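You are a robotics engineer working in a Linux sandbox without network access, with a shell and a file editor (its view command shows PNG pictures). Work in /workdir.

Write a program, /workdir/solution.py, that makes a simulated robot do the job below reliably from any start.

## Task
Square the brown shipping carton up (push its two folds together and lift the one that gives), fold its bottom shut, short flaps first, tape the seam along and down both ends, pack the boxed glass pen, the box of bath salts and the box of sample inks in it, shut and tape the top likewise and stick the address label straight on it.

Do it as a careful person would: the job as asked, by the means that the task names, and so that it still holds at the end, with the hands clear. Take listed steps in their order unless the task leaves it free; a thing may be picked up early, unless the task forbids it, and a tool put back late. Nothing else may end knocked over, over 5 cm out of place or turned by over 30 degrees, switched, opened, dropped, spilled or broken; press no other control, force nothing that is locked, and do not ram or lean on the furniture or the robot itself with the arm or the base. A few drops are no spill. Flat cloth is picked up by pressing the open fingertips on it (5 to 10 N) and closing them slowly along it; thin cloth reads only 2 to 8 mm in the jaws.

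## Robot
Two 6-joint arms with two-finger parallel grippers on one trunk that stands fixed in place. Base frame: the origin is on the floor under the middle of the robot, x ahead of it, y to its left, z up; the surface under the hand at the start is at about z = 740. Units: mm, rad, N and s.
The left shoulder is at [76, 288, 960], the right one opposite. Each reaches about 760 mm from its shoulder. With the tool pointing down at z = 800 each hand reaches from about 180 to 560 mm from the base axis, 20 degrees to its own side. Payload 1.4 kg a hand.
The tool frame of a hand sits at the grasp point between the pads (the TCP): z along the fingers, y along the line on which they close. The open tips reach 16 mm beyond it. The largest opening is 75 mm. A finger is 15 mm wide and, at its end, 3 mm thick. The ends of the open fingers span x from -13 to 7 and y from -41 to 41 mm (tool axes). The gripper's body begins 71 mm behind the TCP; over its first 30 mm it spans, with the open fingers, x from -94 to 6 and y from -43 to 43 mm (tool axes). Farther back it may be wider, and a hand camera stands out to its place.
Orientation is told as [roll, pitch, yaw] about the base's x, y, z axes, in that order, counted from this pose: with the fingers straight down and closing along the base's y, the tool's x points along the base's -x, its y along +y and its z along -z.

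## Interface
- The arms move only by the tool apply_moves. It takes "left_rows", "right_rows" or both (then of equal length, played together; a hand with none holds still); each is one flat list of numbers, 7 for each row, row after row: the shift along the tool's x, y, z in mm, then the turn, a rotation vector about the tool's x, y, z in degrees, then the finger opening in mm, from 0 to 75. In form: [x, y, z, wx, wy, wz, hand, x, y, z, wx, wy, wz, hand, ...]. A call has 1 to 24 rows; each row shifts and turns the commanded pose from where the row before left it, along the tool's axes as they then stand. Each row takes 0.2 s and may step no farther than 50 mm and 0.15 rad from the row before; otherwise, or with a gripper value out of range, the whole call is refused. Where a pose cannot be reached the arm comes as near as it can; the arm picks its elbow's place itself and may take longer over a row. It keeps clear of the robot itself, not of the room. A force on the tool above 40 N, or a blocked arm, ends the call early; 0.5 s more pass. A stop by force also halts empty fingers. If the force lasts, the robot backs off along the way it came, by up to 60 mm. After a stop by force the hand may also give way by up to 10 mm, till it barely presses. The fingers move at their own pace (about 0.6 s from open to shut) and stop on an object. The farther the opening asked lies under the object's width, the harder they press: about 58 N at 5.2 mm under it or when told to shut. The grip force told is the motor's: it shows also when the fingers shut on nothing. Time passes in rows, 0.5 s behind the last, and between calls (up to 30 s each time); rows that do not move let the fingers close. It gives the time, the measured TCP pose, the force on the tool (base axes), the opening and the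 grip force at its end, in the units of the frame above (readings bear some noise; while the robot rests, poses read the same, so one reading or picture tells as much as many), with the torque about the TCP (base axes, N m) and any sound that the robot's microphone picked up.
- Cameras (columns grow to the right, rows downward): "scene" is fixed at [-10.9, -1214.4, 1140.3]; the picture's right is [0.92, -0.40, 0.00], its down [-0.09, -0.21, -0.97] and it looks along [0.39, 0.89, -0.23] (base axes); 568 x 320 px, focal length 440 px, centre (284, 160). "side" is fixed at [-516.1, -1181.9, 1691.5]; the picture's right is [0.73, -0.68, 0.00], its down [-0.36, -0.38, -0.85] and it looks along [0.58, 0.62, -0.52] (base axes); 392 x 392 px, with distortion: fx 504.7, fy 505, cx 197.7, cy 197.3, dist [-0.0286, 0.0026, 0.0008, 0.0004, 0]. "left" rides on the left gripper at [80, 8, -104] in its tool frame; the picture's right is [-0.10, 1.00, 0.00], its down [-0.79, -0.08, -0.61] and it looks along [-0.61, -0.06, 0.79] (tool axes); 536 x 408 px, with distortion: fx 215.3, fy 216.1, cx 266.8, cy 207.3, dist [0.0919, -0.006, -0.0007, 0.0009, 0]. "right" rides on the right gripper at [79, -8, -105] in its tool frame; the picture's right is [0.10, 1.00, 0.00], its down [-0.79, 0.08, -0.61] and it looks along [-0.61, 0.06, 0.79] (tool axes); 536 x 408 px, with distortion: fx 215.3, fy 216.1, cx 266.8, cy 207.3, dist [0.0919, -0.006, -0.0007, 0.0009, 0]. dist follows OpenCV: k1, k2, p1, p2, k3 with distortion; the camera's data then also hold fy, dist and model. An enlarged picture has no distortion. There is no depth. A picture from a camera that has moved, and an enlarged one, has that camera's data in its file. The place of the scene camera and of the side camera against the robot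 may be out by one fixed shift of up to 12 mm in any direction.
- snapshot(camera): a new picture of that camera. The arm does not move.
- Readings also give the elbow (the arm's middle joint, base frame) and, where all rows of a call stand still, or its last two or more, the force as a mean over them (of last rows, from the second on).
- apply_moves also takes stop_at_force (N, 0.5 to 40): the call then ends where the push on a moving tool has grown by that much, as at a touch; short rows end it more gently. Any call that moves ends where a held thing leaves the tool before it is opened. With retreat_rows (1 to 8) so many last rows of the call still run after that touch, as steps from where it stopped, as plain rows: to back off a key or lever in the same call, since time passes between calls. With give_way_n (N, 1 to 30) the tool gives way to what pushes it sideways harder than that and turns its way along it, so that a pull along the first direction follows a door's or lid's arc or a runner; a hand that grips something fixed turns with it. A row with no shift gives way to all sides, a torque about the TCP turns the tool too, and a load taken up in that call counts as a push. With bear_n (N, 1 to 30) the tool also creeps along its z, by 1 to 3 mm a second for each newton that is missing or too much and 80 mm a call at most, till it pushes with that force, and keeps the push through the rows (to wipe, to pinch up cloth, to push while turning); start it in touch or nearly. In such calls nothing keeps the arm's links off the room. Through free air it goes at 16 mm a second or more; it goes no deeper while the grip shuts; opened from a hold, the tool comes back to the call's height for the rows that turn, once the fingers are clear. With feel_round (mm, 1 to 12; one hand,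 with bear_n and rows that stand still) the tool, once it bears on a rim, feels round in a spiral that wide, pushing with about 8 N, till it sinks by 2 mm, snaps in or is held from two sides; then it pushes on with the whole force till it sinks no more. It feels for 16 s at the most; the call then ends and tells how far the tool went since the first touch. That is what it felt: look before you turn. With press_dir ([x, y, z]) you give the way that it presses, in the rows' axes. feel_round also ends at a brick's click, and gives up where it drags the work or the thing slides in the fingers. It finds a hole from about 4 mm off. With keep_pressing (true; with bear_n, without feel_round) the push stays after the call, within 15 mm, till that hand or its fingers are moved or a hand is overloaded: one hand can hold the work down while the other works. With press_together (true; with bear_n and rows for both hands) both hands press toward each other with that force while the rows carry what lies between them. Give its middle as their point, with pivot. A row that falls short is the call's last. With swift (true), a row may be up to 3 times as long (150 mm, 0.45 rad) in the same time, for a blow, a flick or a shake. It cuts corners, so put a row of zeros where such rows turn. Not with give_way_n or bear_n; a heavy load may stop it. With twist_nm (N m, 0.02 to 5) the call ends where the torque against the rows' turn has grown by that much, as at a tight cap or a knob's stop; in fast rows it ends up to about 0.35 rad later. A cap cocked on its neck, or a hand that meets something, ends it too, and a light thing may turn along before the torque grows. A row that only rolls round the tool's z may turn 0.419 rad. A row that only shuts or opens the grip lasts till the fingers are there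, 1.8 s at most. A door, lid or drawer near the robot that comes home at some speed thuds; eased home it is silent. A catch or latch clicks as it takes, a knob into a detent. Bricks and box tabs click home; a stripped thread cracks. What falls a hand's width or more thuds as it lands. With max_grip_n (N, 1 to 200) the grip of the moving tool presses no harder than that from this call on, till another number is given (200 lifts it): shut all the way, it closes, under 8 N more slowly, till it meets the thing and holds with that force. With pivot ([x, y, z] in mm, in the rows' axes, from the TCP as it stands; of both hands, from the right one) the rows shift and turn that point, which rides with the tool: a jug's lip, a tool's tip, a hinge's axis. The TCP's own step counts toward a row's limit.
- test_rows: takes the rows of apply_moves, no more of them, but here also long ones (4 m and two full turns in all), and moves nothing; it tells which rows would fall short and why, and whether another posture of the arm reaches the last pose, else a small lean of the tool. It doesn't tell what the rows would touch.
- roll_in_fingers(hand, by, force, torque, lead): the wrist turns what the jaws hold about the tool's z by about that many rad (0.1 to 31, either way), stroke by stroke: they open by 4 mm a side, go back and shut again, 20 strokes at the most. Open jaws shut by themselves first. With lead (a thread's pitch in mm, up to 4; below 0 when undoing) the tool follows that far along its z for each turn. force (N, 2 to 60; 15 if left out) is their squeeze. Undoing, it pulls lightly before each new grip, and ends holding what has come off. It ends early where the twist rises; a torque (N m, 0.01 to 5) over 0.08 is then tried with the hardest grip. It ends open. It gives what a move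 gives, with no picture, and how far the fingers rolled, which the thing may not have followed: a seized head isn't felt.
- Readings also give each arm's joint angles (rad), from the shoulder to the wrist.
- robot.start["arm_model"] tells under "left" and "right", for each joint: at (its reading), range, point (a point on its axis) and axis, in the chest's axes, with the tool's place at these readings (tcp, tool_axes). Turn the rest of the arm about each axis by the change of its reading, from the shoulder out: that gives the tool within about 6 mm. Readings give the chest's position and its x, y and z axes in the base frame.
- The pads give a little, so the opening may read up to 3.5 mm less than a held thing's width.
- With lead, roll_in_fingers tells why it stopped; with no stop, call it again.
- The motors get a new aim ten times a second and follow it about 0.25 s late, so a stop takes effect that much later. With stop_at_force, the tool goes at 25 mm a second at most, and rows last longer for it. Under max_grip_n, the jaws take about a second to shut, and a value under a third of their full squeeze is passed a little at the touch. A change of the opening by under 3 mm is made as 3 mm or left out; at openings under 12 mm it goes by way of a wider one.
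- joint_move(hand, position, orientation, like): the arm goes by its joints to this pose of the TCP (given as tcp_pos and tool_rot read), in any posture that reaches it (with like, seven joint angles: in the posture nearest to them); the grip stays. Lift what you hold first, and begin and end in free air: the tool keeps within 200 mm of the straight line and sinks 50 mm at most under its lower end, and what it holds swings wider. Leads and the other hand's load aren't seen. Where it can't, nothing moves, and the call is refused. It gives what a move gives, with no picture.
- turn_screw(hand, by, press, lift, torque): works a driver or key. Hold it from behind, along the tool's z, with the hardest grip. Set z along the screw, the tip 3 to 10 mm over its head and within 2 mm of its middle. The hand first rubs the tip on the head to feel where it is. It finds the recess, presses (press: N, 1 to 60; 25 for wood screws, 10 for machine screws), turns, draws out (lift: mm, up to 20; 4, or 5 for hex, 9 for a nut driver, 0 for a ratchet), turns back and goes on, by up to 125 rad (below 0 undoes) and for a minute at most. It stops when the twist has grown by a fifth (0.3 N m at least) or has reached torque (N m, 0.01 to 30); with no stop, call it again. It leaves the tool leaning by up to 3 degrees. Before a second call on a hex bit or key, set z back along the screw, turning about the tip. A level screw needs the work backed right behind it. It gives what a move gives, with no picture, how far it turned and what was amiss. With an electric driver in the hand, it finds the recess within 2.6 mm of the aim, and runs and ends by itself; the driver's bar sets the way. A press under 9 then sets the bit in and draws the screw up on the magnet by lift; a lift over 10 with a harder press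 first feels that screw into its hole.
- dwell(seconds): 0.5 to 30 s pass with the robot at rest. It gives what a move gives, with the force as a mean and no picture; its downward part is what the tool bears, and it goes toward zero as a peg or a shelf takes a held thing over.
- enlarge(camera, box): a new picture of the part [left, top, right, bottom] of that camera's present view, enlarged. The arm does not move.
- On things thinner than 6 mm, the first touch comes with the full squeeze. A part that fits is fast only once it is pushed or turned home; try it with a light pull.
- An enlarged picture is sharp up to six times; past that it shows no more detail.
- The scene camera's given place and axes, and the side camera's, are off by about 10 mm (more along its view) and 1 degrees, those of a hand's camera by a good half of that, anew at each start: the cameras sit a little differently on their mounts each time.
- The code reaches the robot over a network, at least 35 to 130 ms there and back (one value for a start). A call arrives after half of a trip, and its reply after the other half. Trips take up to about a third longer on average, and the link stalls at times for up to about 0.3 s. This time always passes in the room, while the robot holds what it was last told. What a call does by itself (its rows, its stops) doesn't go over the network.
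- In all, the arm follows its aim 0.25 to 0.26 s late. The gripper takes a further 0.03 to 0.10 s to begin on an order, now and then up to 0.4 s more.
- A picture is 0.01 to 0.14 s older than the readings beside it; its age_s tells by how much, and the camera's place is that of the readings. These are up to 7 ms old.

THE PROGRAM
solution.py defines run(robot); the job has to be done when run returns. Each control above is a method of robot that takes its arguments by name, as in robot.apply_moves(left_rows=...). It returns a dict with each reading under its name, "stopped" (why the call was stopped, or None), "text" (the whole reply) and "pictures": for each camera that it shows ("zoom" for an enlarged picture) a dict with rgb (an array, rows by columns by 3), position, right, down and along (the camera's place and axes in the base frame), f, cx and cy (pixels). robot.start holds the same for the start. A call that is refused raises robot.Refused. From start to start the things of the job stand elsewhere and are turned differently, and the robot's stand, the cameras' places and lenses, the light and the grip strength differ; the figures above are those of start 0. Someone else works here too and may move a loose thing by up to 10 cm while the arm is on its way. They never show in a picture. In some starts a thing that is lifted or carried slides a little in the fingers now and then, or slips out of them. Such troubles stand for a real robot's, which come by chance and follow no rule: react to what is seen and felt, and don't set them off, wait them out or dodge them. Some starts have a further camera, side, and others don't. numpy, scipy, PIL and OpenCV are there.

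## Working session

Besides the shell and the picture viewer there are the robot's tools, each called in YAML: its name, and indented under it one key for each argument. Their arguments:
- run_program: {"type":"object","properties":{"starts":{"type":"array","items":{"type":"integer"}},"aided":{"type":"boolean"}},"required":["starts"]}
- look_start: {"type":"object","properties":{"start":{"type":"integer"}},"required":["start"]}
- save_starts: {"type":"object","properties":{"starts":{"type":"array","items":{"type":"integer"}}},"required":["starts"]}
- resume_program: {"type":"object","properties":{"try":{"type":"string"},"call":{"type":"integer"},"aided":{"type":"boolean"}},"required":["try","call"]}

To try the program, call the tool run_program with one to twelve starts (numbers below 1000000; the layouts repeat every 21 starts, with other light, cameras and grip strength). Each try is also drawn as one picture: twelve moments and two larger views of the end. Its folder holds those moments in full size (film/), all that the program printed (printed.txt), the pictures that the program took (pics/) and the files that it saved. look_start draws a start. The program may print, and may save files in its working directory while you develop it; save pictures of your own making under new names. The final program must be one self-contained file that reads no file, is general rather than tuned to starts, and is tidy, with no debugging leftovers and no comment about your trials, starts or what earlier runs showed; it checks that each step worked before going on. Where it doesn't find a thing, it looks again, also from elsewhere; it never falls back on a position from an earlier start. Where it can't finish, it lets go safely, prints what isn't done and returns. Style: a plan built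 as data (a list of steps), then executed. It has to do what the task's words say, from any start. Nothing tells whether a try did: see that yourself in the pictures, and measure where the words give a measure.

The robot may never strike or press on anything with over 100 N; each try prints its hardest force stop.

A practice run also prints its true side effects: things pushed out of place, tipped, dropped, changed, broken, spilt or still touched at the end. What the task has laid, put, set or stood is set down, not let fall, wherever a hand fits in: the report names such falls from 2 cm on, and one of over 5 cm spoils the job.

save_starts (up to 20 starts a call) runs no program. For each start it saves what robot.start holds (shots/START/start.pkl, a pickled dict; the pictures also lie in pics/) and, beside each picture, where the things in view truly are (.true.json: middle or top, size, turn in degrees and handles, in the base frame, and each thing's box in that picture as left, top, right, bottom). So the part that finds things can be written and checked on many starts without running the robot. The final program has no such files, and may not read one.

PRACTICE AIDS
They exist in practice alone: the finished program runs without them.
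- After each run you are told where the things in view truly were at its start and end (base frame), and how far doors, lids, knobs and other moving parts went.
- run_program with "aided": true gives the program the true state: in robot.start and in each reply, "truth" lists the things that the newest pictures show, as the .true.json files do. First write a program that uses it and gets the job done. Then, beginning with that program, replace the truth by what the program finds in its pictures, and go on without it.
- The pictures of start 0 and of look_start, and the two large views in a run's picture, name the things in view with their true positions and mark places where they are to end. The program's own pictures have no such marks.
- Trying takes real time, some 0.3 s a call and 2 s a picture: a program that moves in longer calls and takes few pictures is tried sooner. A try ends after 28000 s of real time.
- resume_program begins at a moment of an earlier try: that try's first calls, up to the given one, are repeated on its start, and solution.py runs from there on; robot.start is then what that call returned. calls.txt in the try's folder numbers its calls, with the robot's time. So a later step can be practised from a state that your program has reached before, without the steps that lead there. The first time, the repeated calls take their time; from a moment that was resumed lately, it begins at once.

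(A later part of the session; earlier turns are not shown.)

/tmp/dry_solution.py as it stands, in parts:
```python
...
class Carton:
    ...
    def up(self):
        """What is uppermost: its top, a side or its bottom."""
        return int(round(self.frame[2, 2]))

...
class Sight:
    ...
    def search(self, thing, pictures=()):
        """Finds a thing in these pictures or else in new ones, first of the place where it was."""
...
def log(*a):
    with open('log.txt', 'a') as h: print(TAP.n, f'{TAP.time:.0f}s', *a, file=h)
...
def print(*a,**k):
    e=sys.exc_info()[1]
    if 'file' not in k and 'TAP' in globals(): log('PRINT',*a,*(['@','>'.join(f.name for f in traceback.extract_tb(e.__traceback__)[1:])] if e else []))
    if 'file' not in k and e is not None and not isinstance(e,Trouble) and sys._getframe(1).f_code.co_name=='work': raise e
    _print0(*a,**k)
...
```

```bash
cd /workdir && sed -n '/^247 496s/,/^295 545s/p' runs/089_start59/log.txt | cut -c1-190; echo; grep -h "clamped\|carried" runs/08[6-9]_*/log.txt | awk '{print}' | grep -B1 "carried.*up-1.00" | grep -o "up[-0-9.]* c[0-9.]*" | awk '{printf "%s ", $2; if (NR%2==0) printf "| "}'; echo; cat tools/folds.py | head -20
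```

```text
247 496s   . arrived l[-0.5  0.3  1.6] r[ 0.9 -0.2  0.2] | [430.3, -160.8, 4.4] up-1.00 c84.1 [0,0,0,0] [0,0,1,0]
248 497s   . borne 0.0 [0.0, 0.0, 0.0] [0.0, 0.0, 0.0] l[-1.2 -0.6 -0.5] r[ 0.5 -1.1 -1.6] | [430.5, -159.9, 4.4] up-1.00 c84.1 [0,1,0,1] [0,0,1,0]
249 498s   . borne 0.4 [-0.1, -2.4, -0.7] [0.1, 2.6, -0.7] l[ 4.2 -2.7 -1.5] r[-3.1  2.  -2.5] | [428.8, -158.5, 6.7] up-1.00 c77.9 [0,8,0,8] [0,0,1,0]
250 499s   . borne 0.9 [-0.1, -4.4, -1.3] [0.1, 4.8, -1.4] l[ 0.4 -8.4 -1.5] r[-8.  10.1 -3.2] | [426.3, -157.3, 22.5] up-1.00 c54.7 [-2,6,-2,6] [0,0,1,0]
251 500s   . borne 0.9 [-0.1, -2.7, -0.8] [0.1, 3.0, -0.9] l[ 2.6 -8.2 -2.2] r[-7.1  8.9 -3.9] | [426.4, -157.3, 22.6] up-1.00 c54.4 [-2,6,-2,6] [0,0,1,0]
252 501s   . borne 0.9 [-0.0, -1.0, -0.4] [0.0, 1.4, -0.5] l[ 0.1 -5.7 -5.4] r[-6.1  5.8 -4.9] | [426.4, -157.3, 22.6] up-1.00 c54.4 [-2,5,-2,4] [0,0,1,0]
253 502s   . borne 0.9 [-0.0, -0.1, -0.1] [0.0, 0.3, -0.2] l[ 1.5 -3.7 -6. ] r[-3.7  2.1 -4.3] | [426.0, -157.7, 22.8] up-1.00 c54.4 [-2,2,-2,4] [0,0,1,0]
254 503s   . borne 1.4 [-0.0, -0.8, -0.1] [0.0, 0.8, -0.2] l[ 2.8  0.9 -2.3] r[-1.7 -2.4 -2.8] | [426.3, -157.7, 23.7] up-1.00 c54.0 [-2,3,-2,4] [0,0,1,0]
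255 504s   . borne 1.8 [-0.0, -0.9, -0.3] [0.0, 1.0, -0.4] l[ 3.  -0.6  1.5] r[-2.6 -1.6 -3.9] | [422.5, -154.8, 30.9] up-1.00 c49.5 [-2,3,-2,2] [0,0,1,0]
256 505s   . borne 2.2 [-0.0, -1.0, -0.5] [0.0, 1.0, -0.5] l[ 1.4 -0.8  5.5] r[-2.5 -1.6 -6.2] | [425.8, -155.6, 33.6] up-1.00 c43.9 [-2,3,-2,2] [0,0,1,0]
257 506s   . borne 2.7 [-0.0, -1.3, -1.2] [0.0, 1.0, -0.5] l[ 0.7 -2.6 10. ] r[-3.  -1.1 -4.7] | [429.4, -157.3, 35.7] up-1.00 c38.3 [-2,3,-2,3] [0,0,0,0]
258 507s   . borne 3.2 [-0.0, -1.7, -2.3] [0.0, 1.0, -0.7] l[ 0.2 -4.9  5.9] r[-2.3 -1.9 -5.4] | [431.4, -160.8, 37.1] up-1.00 c33.5 [-1,2,-2,3] [0,0,0,0]
259 508s   . borne 3.6 [-0.0, -1.4, -2.7] [0.0, 0.8, -0.8] l[-2.2  0.7 -9.9] r[-0.5 -2.8 -4.4] | [430.3, -162.6, 39.0] up-1.00 c29.8 [-2,2,-1,3] [0,0,0,0]
260 509s   . borne 3.6 [-0.0, -0.8, -1.6] [0.0, 0.8, -0.8] l[ -0.8   2.2 -10.9] r[ 0.  -2.8 -4.8] | [430.2, -162.4, 39.0] up-1.00 c29.8 [-2,2,-1,3] [0,0,0,0]
261 510s   . borne 3.6 [-0.0, -0.4, -1.0] [0.0, 0.8, -0.8] l[ -0.2   2.2 -11.2] r[-0.2 -2.9 -5.2] | [430.1, -162.5, 39.0] up-1.00 c29.8 [-1,2,-1,3] [0,0,0,0]
262 511s   . borne 3.6 [-0.0, -0.5, -0.9] [0.0, 0.8, -0.8] l[ -0.3   2.2 -11.2] r[-0.2 -2.9 -5.2] | [430.1, -162.5, 39.0] up-1.00 c29.8 [-1,2,-1,3] [0,0,0,0]
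263 512s   . borne 4.0 [-0.0, -0.4, -0.9] [0.0, 0.6, -0.8] l[ 0.2  6.1 -5.3] r[-1.1 -3.9 -5. ] | [427.7, -163.3, 41.3] up-1.00 c26.7 [-1,2,-1,3] [0,0,0,0]
264 513s   . borne 4.5 [-0.0, -0.2, -0.5] [0.0, 0.4, -0.5] l[1.1 5.  0. ] r[ 2.  -5.3 -1.6] | [430.2, -161.0, 43.7] up-1.00 c23.0 [-1,2,-1,3] [0,0,0,0]
265 514s   . borne 5.0 [-0.0, -0.1, -0.3] [0.0, 0.1, -0.1] l[2.  6.  1.7] r[ 7.2 -6.   4.1] | [430.3, -156.7, 45.8] up-1.00 c18.6 [-2,2,-1,3] [0,0,-1,0]
266 515s   . borne 5.4 [-0.0, -0.0, -0.4] [0.0, 0.1, -1.1] l[-3.   6.3  4.3] r[ 9.3 -6.1  8.6] | [430.4, -156.6, 46.0] up-1.00 c18.1 [-2,3,-2,3] [0,0,-1,0]
267 516s   . borne 5.4 [-0.0, -0.1, -0.8] [0.0, 0.1, -3.1] l[-3.1  6.3  4.6] r[10.1 -7.7  3.9] | [431.3, -155.5, 46.0] up-1.00 c17.0 [-2,3,-2,3] [0,0,0,0]
268 518s   . borne 5.9 [0.0, 0.1, -1.1] [-0.0, -0.4, -3.8] l[-9.7  6.9  7.1] r[12.  -9.6  1.7] | [432.7, -155.8, 45.9] up-1.00 c16.5 [-2,4,-3,3] [0,0,0,0]
269 518s   . borne 5.9 [0.0, 0.2, -1.7] [-0.0, -0.5, -4.0] l[-9.7  6.8  7.5] r[12.7 -9.6  1.5] | [432.7, -155.8, 45.9] up-1.00 c16.4 [-2,4,-3,3] [0,0,0,0]
270 520s   . borne 5.9 [0.0, 0.2, -2.4] [-0.0, -0.5, -4.1] l[-9.7  6.8  7.5] r[11.7 -9.7  1.4] | [432.7, -155.8, 45.9] up-1.00 c16.4 [-2,4,-3,3] [0,0,0,0]
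271 520s   . borne 5.9 [0.0, 0.3, -3.1] [-0.0, -0.5, -4.2] l[-9.7  7.3  6.5] r[11.7 -9.7  1.4] | [432.7, -155.8, 45.9] up-1.00 c16.4 [-2,4,-3,3] [0,0,0,0]
272 522s   . borne 6.3 [0.0, 0.8, -3.4] [-0.0, -1.1, -4.1] l[-12.5   9.6   8.5] r[13.3 -9.5  5.7] | [433.2, -156.7, 45.9] up-1.00 c16.1 [-2,4,-3,3] [0,0,-1,0]
273 522s   . borne 6.3 [0.0, 0.9, -4.0] [-0.0, -1.2, -4.7] l[-11.8   9.9   9.1] r[12.6 -8.9  5.2] | [433.2, -156.7, 46.0] up-1.00 c16.0 [-2,4,-3,3] [0,0,-1,0]
274 524s   . borne 6.3 [0.0, 1.1, -4.6] [-0.0, -1.4, -5.3] l[-12.2  10.4   7.8] r[12.9 -8.7  5.3] | [433.2, -156.7, 46.0] up-1.00 c16.0 [-2,4,-3,3] [0,0,-1,0]
275 524s   . borne 6.8 [0.1, 1.8, -4.8] [-0.1, -2.3, -5.6] l[-10.2  17.2  10.5] r[13.7 -9.   8.8] | [432.4, -158.0, 45.9] up-1.00 c14.8 [-3,3,-3,4] [0,0,-2,0]
276 526s   . borne 7.2 [0.1, 2.4, -4.9] [-0.1, -3.4, -6.0] l[-7.7 16.5 16.8] r[ 11.8 -16.8   2.5] | [432.9, -158.6, 45.9] up-1.00 c14.9 [-3,4,-3,4] [0,0,-2,0]
277 527s   . borne 7.2 [0.1, 2.3, -5.6] [-0.1, -2.5, -5.5] l[-8.2 16.7 15.6] r[ 12.3 -16.6   2.6] | [432.9, -158.6, 45.9] up-1.00 c14.9 [-3,4,-3,4] [0,0,-2,0]
278 528s   . borne 7.2 [0.1, 2.2, -6.2] [-0.0, -1.7, -5.0] l[-8.  16.5 15.8] r[ 12.5 -15.9   2.8] | [432.9, -158.6, 45.9] up-1.00 c14.9 [-3,4,-3,4] [0,0,-2,0]
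279 529s   . borne 7.2 [0.1, 2.1, -6.9] [-0.0, -1.0, -4.5] l[-8.4 16.8 15.8] r[ 12.4 -15.5   2.8] | [432.9, -158.6, 45.9] up-1.00 c14.9 [-3,4,-3,4] [0,0,-2,0]
280 530s   . borne 7.6 [0.1, 3.0, -7.1] [-0.0, -0.7, -4.0] l[-5.5 13.3 18.9] r[13.2 -8.9  5.6] | [433.4, -158.1, 46.0] up-1.00 c14.9 [-3,4,-3,4] [0,0,-2,0]
281 531s   . borne 7.6 [0.1, 3.3, -7.6] [-0.0, -0.7, -4.0] l[-4.5 14.2 18.9] r[13.2 -8.9  5.6] | [434.0, -157.7, 45.8] up-1.00 c15.3 [-3,4,-3,4] [0,0,-1,0]
282 532s   . borne 7.6 [0.1, 3.6, -8.0] [-0.0, -0.7, -3.9] l[-4.5 14.1 18.7] r[13.3 -9.7  5.6] | [434.1, -157.7, 45.8] up-1.00 c15.4 [-3,4,-3,4] [0,0,0,0]
283 533s   . borne 7.6 [0.1, 3.9, -8.5] [-0.0, -0.6, -3.8] l[-3.7 16.2 18.6] r[13.9 -9.7  5.6] | [434.2, -157.7, 45.9] up-1.00 c15.4 [-3,4,-3,4] [0,0,0,0]
284 534s   . borne 8.1 [0.1, 5.1, -8.4] [-0.0, -0.8, -3.8] l[-2.1 22.  15.7] r[16.3 -6.   9.3] | [434.8, -156.7, 45.9] up-1.00 c15.3 [-3,4,-3,2] [0,0,0,0]
285 535s   . borne 8.1 [0.1, 4.9, -8.2] [-0.0, -1.0, -4.1] l[-2.3 21.8 15.7] r[16.7 -5.2  9.2] | [434.9, -156.7, 45.9] up-1.00 c15.3 [-3,4,-3,2] [0,0,0,0]
286 536s   . borne 8.1 [0.1, 4.7, -8.0] [-0.0, -1.4, -4.4] l[-2.3 21.8 15.7] r[16.8 -6.   8.7] | [434.9, -156.7, 45.9] up-1.00 c15.3 [-3,4,-3,2] [0,0,0,0]
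287 537s   . borne 8.1 [0.1, 4.6, -7.9] [-0.0, -1.6, -4.7] l[-2.2 21.8 16.2] r[16.  -5.2  8.2] | [435.0, -156.7, 45.9] up-1.00 c15.2 [-3,4,-3,2] [0,0,0,0]
288 538s   . borne 8.6 [0.1, 5.2, -7.2] [-0.1, -2.3, -4.9] l[-1.9 21.3 16.5] r[ 23.7 -10.2  20.6] | [436.4, -154.6, 46.0] up-1.00 c13.7 [-1,3,-3,2] [-2,0,1,0]
289 539s   . borne 8.6 [0.1, 4.8, -7.0] [-0.1, -2.8, -5.3] l[-1.3 20.7 16.4] r[ 24.2 -10.9  21.3] | [436.4, -154.6, 46.0] up-1.00 c13.7 [-1,3,-3,2] [-2,0,1,0]
290 540s   . borne 8.6 [0.1, 4.5, -6.7] [-0.1, -3.4, -5.8] l[-0.7 20.9 16.4] r[ 24.3 -11.7  21.3] | [436.4, -154.7, 45.9] up-1.00 c13.7 [-1,3,-3,1] [-2,0,1,0]
291 541s   . borne 8.6 [0.1, 4.2, -6.5] [-0.1, -3.9, -6.2] l[-1.7 20.5 15.8] r[ 23.8 -12.   20.4] | [436.4, -154.8, 45.9] up-1.00 c13.7 [-1,3,-3,1] [-2,0,1,0]
292 542s   . borne 9.0 [0.1, 4.6, -5.9] [-0.1, -5.1, -6.2] l[ 0.3 17.  17.6] r[ 28.5 -13.   32.9] | [437.4, -152.4, 46.1] up-1.00 c11.9 [1,2,-5,0] [-4,0,1,0]
293 543s   . borne 9.0 [0.1, 4.3, -5.7] [-0.2, -5.9, -6.7] l[ 1.  16.8 17.2] r[ 28.  -13.5  32.2] | [437.7, -152.1, 46.0] up-1.00 c11.8 [1,2,-5,0] [-4,0,1,0]
294 544s   . borne 9.0 [0.1, 4.0, -5.5] [-0.2, -6.6, -7.1] l[ 1.2 16.6 17.6] r[ 28.9 -13.3  33.4] | [437.7, -152.1, 46.0] up-1.00 c11.8 [1,2,-5,0] [-4,0,1,0]
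295 545s   . borne 9.0 [0.1, 3.7, -5.3] [-0.2, -7.4, -7.6] l[ 0.8 16.2 17.6] r[ 27.4 -14.9  32.3] | [437.5, -152.3, 46.1] up-1.00 c11.8 [1,2,-5,0] [-4,0,1,0]

c90.4 c91.2 | c91.3 c92.0 | c93.5 c94.7 | c90.9 c90.9 | c91.7 c91.7 | c92.3 c93.3 | c90.7 c90.7 | c91.5 c91.8 | c89.9 c92.7 | c88.8 c88.0 | c91.5 c91.7 | c91.5 c92.8 | c92.2 c91.2 | c90.6 c92.0 | c89.4 c90.9 | c91.6 c97.0 | c91.1 c92.1 | c89.9 c95.9 | c90.6 c90.6 | c89.8 c84.5 | c90.8 c92.6 | c90.3 c90.3 | 
"""folds.py RUNGLOB...: how each long-flap fold went (holder deflection, carton shift, worst lags, hand leans)"""
import sys,re,glob,pickle,numpy as np
exec(open('/workdir/tools/lib.py').read())
for d in sorted(sum((glob.glob('/workdir/runs/'+g) for g in sys.argv[1:]),[])):
    cks=sorted(glob.glob(d+'/ck_*.pkl'))
    if not cks: continue
    job=load(cks[0]); job=job['job'] if isinstance(job,dict) else job; job=job[0] if isinstance(job,tuple) else job
    J={}
    with open(d+'/joints.pkl','rb') as h:
        while True:
            try: r=pickle.load(h); J[r[0],r[1]]=r
            except EOFError: break
    step=None; rows=[]
    for l in open(d+'/log.txt'):
        if ' STEP ' in l: step=int(l.split()[3])
        if '. arrived' in l: rows=[]
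        m=re.match(r'(\d+) .*\. (borne|folded) ([\d.]+).* l\[(.*?)\] r\[(.*?)\] \| \[(.*?)\] up(\S+) c([\d.]+) \[(.*?)\] \[(.*?)\]',l)
        if not m: continue
        f=lambda s:np.array(s.replace(',',' ').split(),float)
        rows.append((int(m[1]),float(m[3]),f(m[4]),f(m[5]),f(m[6]),f(m[9] if float(m[7])<0 else m[10])))
```

```bash
cd /workdir && python3 tools/folds.py '08[6-9]_*' | cut -c1-200
```

```text
086_start24 11 from [2. 0.] at3 [50.  6.] end [90. 90.] shift [ 8. -1.  4.] lag 11 6 l lean42 side 141 pitch14 r lean25 side -67 pitch23
086_start24 18 from [1. 2.] at3 [ 6. 51.] end [86. 90.] shift [0. 0. 0.] lag 9 6 l lean40 side-174 pitch14 r lean24 side -48 pitch23
086_start25 11 from [1. 0.] at3 [48.  9.] end [90. 88.] shift [5. 2. 1.] lag 8 9 l lean45 side 143 pitch14 r lean31 side -82 pitch30
086_start25 18 from [1. 2.] at3 [ 7. 51.] end [90. 90.] shift [0. 0. 0.] lag 10 6 l lean43 side-173 pitch14 r lean26 side -18 pitch23
086_start38 11 from [1. 0.] at3 [38.  7.] end [90. 88.] shift [ 3. -1.  2.] lag 14 6 l lean46 side 144 pitch14 r lean30 side -78 pitch30
086_start38 18 from [0. 2.] at3 [ 6. 49.] end [90. 90.] shift [0. 0. 0.] lag 8 7 l lean41 side 164 pitch14 r lean25 side -68 pitch23
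086_start39 11 from [0. 0.] at3 [47.  7.] end [90. 90.] shift [ 4. -0.  2.] lag 12 8 l lean47 side 144 pitch14 r lean30 side -77 pitch30
086_start39 18 from [0. 3.] at3 [ 7. 48.] end [90. 90.] shift [3. 2. 1.] lag 13 7 l lean43 side 142 pitch14 r lean26 side -63 pitch23
086_start40 11 from [1. 0.] at3 [38.  7.] end [90. 90.] shift [3. 1. 1.] lag 9 5 l lean46 side 144 pitch14 r lean30 side -80 pitch30
086_start40 18 from [1. 2.] at3 [ 6. 48.] end [90. 90.] shift [0. 0. 0.] lag 6 6 l lean44 side 165 pitch14 r lean26 side -62 pitch23
086_start56 11 from [0. 0.] at3 [47.  8.] end [90. 90.] shift [5. 1. 2.] lag 8 6 l lean45 side 143 pitch14 r lean31 side -82 pitch30
086_start56 18 from [1. 3.] at3 [ 6. 40.] end [90. 90.] shift [ 1.  2. -0.] lag 9 6 l lean43 side 142 pitch14 r lean26 side -63 pitch23
087_start26 11 from [0. 0.] at3 [44.  8.] end [90. 87.] shift [5. 2. 1.] lag 18 12 l lean44 side 143 pitch14 r lean31 side -83 pitch30
087_start26 18 from [0. 1.] at3 [ 6. 40.] end [90. 90.] shift [0. 0. 0.] lag 8 6 l lean42 side 142 pitch14 r lean25 side -65 pitch23
087_start27 11 from [0. 0.] at3 [46.  7.] end [90. 89.] shift [2. 0. 1.] lag 10 7 l lean44 side 143 pitch14 r lean31 side -83 pitch30
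087_start27 18 from [1. 2.] at3 [ 6. 50.] end [90. 90.] shift [0. 0. 0.] lag 10 7 l lean46 side 144 pitch14 r lean27 side -56 pitch23
087_start28 11 from [1. 0.] at3 [49.  6.] end [90. 89.] shift [ 8. -2.  6.] lag 8 9 l lean41 side 141 pitch14 r lean25 side -68 pitch23
087_start28 18 from [0. 0.] at3 [ 6. 41.] end [90. 90.] shift [ 0. -0.  0.] lag 8 7 l lean46 side 144 pitch14 r lean27 side -56 pitch23
087_start30 11 from [2. 0.] at3 [48.  8.] end [90. 82.] shift [10.  6.  2.] lag 44 14 l lean42 side  74 pitch14 r lean25 side -65 pitch23
087_start30 18 from [0. 1.] at3 [ 6. 42.] end [89. 90.] shift [ 1.  0. -0.] lag 13 7 l lean44 side-150 pitch14 r lean26 side -40 pitch23
087_start31 11 from [2. 0.] at3 [45.  9.] end [90. 90.] shift [-1. -0.  1.] lag 15 6 l lean44 side 143 pitch14 r lean31 side -83 pitch30
087_start31 18 from [1. 2.] at3 [ 6. 42.] end [90. 90.] shift [-0.  0.  0.] lag 19 7 l lean45 side 143 pitch14 r lean26 side -60 pitch23
087_start33 11 from [0. 0.] at3 [41.  8.] end [90. 90.] shift [-0.  1.  2.] lag 9 4 l lean47 side 167 pitch14 r lean30 side -77 pitch30
087_start33 18 from [1. 1.] at3 [ 8. 42.] end [24. 90.] shift [-0.  0.  0.] lag 51 8 l lean45 side 121 pitch14 r lean30 side -80 pitch30
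087_start33 18 from [22. 52.] at3 [26. 85.] end [90. 90.] shift [0. 0. 0.] lag 7 5 l lean39 side-159 pitch31 r lean69 side-103 pitch68
089_start42 11 from [1. 0.] at3 [38.  8.] end [90. 87.] shift [3. 0. 2.] lag 9 6 l lean50 side-170 pitch14 r lean30 side -71 pitch30
089_start42 18 from [1. 1.] at3 [ 6. 43.] end [88. 90.] shift [1. 0. 0.] lag 9 5 l lean51 side-141 pitch31 r lean43 side -48 pitch41
089_start44 11 from [ 0. -1.] at3 [37.  9.] end [90. 88.] shift [7. 3. 2.] lag 10 6 l lean45 side 143 pitch14 r lean30 side -82 pitch30
089_start44 18 from [0. 2.] at3 [ 8. 44.] end [86. 90.] shift [0. 0. 0.] lag 7 5 l lean50 side-142 pitch31 r lean43 side  -4 pitch41
089_start47 11 from [1. 0.] at3 [46.  9.] end [90. 88.] shift [5. 1. 1.] lag 12 10 l lean44 side 143 pitch14 r lean31 side -83 pitch30
089_start47 18 from [0. 1.] at3 [ 6. 51.] end [88. 90.] shift [1. 1. 0.] lag 9 6 l lean43 side 142 pitch14 r lean26 side -63 pitch23
089_start57 11 from [3. 0.] at3 [48.  8.] end [90. 88.] shift [-2. -4.  2.] lag 14 7 l lean47 side 144 pitch14 r lean30 side -76 pitch30
089_start57 18 from [1. 1.] at3 [ 7. 38.] end [88. 90.] shift [0. 0. 0.] lag 10 7 l lean47 side 166 pitch14 r lean27 side -56 pitch23
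089_start61 11 from [0. 0.] at3 [40.  8.] end [90. 88.] shift [3. 0. 1.] lag 11 5 l lean45 side-172 pitch14 r lean30 side -58 pitch30
089_start61 18 from [1. 2.] at3 [ 7. 48.] end [90. 90.] shift [0. 1. 0.] lag 10 6 l lean42 side 142 pitch14 r lean25 side -65 pitch23
```

```bash
cd /workdir && cat > tools/shear.py <<'EOF'
import glob,re,sys
for f in sorted(sum((glob.glob('/workdir/runs/'+a+'/log.txt') for a in sys.argv[1:]),[])):
    step=None; rows=[]; pre=''; seen=''
    for l in open(f):
        if ' STEP ' in l: step=int(l.split()[3])
        if step==9 and ('clamped' in l or 'carried' in l): pre+=re.search(r' c([\d.]+)',l)[1]+' '
        if step!=10: continue
        if ' seen ' in l and 'None' not in l: seen=re.search(r' c([\d.]+)',l)[1]
        m=re.match(r'(\d+) .*\. (arrived|borne|folded|pushed) .*\| \[(.*?)\] up(\S+) c([\d.]+) \[(.*?)\]',l)
        if not m: continue
        if m[2]=='arrived': rows=[]
        rows.append((float(m[5]),m[6].split(',')[1],float(m[3].split(',')[2])))
        if m[2]=='folded': print(f.split('/')[-2],pre,'seen',seen,'|',' '.join(f"{r[0]:.0f}({r[1]})" for r in rows[:9]),'| end',rows[-1][0],'dyaw %.0f'%(rows[8][2]-rows[0][2]))
EOF
python3 tools/shear.py '08[0-9]_*' '07[6-9]_*'
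```

```text
Traceback (most recent call last):
  File "/workdir/tools/shear.py", line 13, in <module>
    if m[2]=='folded': print(f.split('/')[-2],pre,'seen',seen,'|',' '.join(f"{r[0]:.0f}({r[1]})" for r in rows[:9]),'| end',rows[-1][0],'dyaw %.0f'%(rows[8][2]-rows[0][2]))
                                                                                                                                                     ~~~~^^^
IndexError: list index out of range
```

```bash
cd /workdir && sed -i "s/rows\[8\]\[2\]/rows[min(8,len(rows)-1)][2]/" tools/shear.py && python3 tools/shear.py '08[0-9]_*' '07[6-9]_*' | sed 's/_start/_/' | cut -c1-170
```

```text
076_5 89.5 86.9  seen  | 87(0) 87(150) | end 87.4 dyaw -0
076_6 90.6 88.4  seen  | 88(0) 88(146) | end 88.4 dyaw 1
076_7 92.0 89.8  seen  | 90(0) 89(147) | end 88.6 dyaw 0
078_6  seen  | 88(0) 88(0) 88(0) 87(0) 62(0) 61(0) 62(0) 62(0) 64(0) | end 35.9 dyaw 19
078_6  seen 68.8 | 69(0) 69(1) 68(2) 63(1) 64(1) 64(1) 64(1) 64(1) 64(1) | end 46.0 dyaw 24
078_6  seen 65.4 | 65(1) 65(1) 63(2) 60(2) 60(2) 60(2) 60(2) 60(2) 59(2) | end 47.0 dyaw 24
082_1 86.9 83.3  seen  | 83(0) 83(1) 83(10) 83(19) 83(28) 83(33) 83(38) 84(44) 84(48) | end 87.4 dyaw 0
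082_2 92.2 95.1  seen 91.6 | 93(0) 93(0) 93(7) 93(15) 93(22) 93(27) 93(35) 93(42) 93(46) | end 92.4 dyaw -0
082_8 89.7 87.9  seen  | 88(0) 88(1) 88(9) 88(18) 88(28) 88(28) 88(28) 88(27) 88(28) | end 87.4 dyaw 0
084_13 91.2 89.6  seen  | 90(0) 90(0) 90(7) 89(15) 86(27) 86(33) 86(40) 86(45) 86(51) | end 87.3 dyaw 0
084_14 92.4 94.0  seen  | 94(0) 94(0) 94(8) 94(16) 94(24) 94(31) 94(37) 94(42) 94(46) | end 92.3 dyaw 0
084_16 89.7 89.8  seen  | 90(0) 90(1) 90(8) 90(16) 90(24) 90(29) 90(36) 90(44) 90(52) | end 89.8 dyaw 0
084_22 90.5 86.7  seen  | 87(0) 87(0) 87(8) 87(16) 87(25) 87(31) 87(37) 87(44) 87(48) | end 87.5 dyaw -0
084_32 91.2 88.3  seen  | 88(0) 88(1) 88(10) 88(21) 88(28) 88(28) 88(30) 88(39) 88(48) | end 87.8 dyaw 0
085_17 91.0 89.5  seen 88.9 | 89(0) 89(1) 89(10) 89(19) 89(27) 89(34) 89(39) 89(43) 89(51) | end 89.0 dyaw 0
085_18 91.1 90.9  seen  | 91(0) 91(1) 91(9) 91(18) 91(26) 91(33) 91(39) 91(43) 91(48) | end 91.0 dyaw -0
085_19 92.0 98.1  seen  | 98(0) 98(0) 98(8) 98(15) 98(21) 98(28) 98(34) 98(41) 97(47) | end 86.7 dyaw -0
085_19 92.0 98.1  seen 88.1 | 87(78) 87(78) 87(79) 87(85) 87(85) 87(93) 87(101) 87(109) 87(116) | end 87.8 dyaw 0
085_21 90.3 95.2  seen  | 94(0) 93(0) 93(10) 93(19) 93(27) 93(33) 93(39) 93(45) 93(50) | end 92.3 dyaw -0
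085_35 92.0 90.8  seen  | 91(0) 90(0) 90(9) 90(17) 90(25) 90(31) 90(37) 90(42) 90(49) | end 90.5 dyaw -0
085_36 90.7 97.2  seen 89.9 | 90(0) 90(2) 90(11) 90(21) 90(22) 90(20) 90(21) 90(27) 90(35) | end 89.9 dyaw 0
086_24 90.4 91.2  seen  | 91(0) 91(0) 91(8) 91(18) 91(24) 91(30) 91(37) 91(46) 91(53) | end 91.3 dyaw -0
086_25 91.3 92.0  seen  | 92(0) 92(0) 92(9) 92(19) 92(26) 92(33) 92(38) 92(44) 92(48) | end 91.5 dyaw 0
086_38 93.5 94.7  seen 88.5 | 90(0) 90(0) 90(8) 90(18) 90(24) 90(29) 90(37) 90(45) 90(51) | end 90.3 dyaw 0
086_39 91.7 91.7  seen  | 92(0) 92(0) 92(8) 92(18) 92(25) 92(31) 92(37) 92(43) 92(48) | end 92.0 dyaw 0
086_40 92.3 93.3  seen  | 93(0) 93(1) 93(8) 93(16) 93(23) 93(28) 93(35) 93(42) 93(50) | end 92.2 dyaw 0
086_56 91.5 91.8  seen  | 92(0) 92(1) 92(9) 92(19) 92(26) 92(32) 92(36) 92(43) 92(48) | end 91.4 dyaw 0
087_26 89.9 92.7  seen  | 92(0) 92(2) 92(11) 92(20) 92(30) 92(30) 92(30) 92(29) 92(30) | end 91.2 dyaw 0
087_27 88.8 88.0  seen  | 88(0) 88(1) 88(10) 88(19) 88(26) 88(32) 88(38) 88(44) 88(50) | end 88.3 dyaw 0
087_28 91.5 91.7  seen 87.9 | 88(0) 88(2) 88(10) 88(20) 88(30) 87(30) 87(29) 87(29) 87(29) | end 87.4 dyaw 0
087_30 91.5 92.8  seen  | 93(0) 92(0) 92(9) 92(19) 92(27) 92(27) 92(27) 92(29) 92(35) | end 91.5 dyaw -0
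087_31 92.2 91.2  seen  | 91(0) 91(2) 91(10) 91(19) 91(20) 91(19) 91(19) 91(21) 91(28) | end 90.9 dyaw -0
087_33 90.6 92.0  seen  | 92(0) 92(2) 92(9) 92(19) 92(29) 92(29) 92(29) 92(28) 91(30) | end 90.8 dyaw 1
089_42 89.4 90.9  seen  | 91(0) 91(0) 91(8) 91(16) 91(23) 91(30) 91(36) 91(43) 91(51) | end 88.2 dyaw -0
089_44 91.6 97.0  seen  | 96(0) 94(1) 94(10) 94(20) 94(20) 94(24) 94(29) 95(36) 95(43) | end 89.5 dyaw 0
089_47 91.1 92.1  seen  | 92(0) 92(0) 92(8) 92(16) 92(24) 92(31) 92(37) 92(42) 92(49) | end 91.9 dyaw 0
089_57 89.9 95.9  seen 89.2 | 90(0) 90(0) 90(10) 90(18) 90(25) 90(29) 90(35) 90(44) 90(50) | end 90.3 dyaw 0
089_59 89.8 84.5  seen 83.4 | 84(0) 84(1) 78(8) 55(6) 54(6) 54(5) 54(2) 54(3) 50(3) | end 11.8 dyaw 26
089_61 90.8 92.6  seen  | 93(0) 92(1) 92(9) 92(17) 93(24) 93(30) 93(36) 92(44) 92(52) | end 92.4 dyaw -0
```

```bash
cd /workdir && ls && wc -l src/*.py
```

```text
build.sh
dev
exp
pics
runs
shots
solution.py
src
src_old_055
src_old_056
src_old_059
src_old_077
start0
tools
   250 src/arm.py
   151 src/calib.py
   113 src/cam.py
   171 src/carrying.py
    98 src/carton.py
   147 src/fit.py
   383 src/handling.py
   466 src/job.py
   243 src/kin.py
   100 src/label.py
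    61 src/packing.py
   396 src/rig.py
   263 src/sight.py
   123 src/taping.py
    94 src/things.py
  3059 total
```

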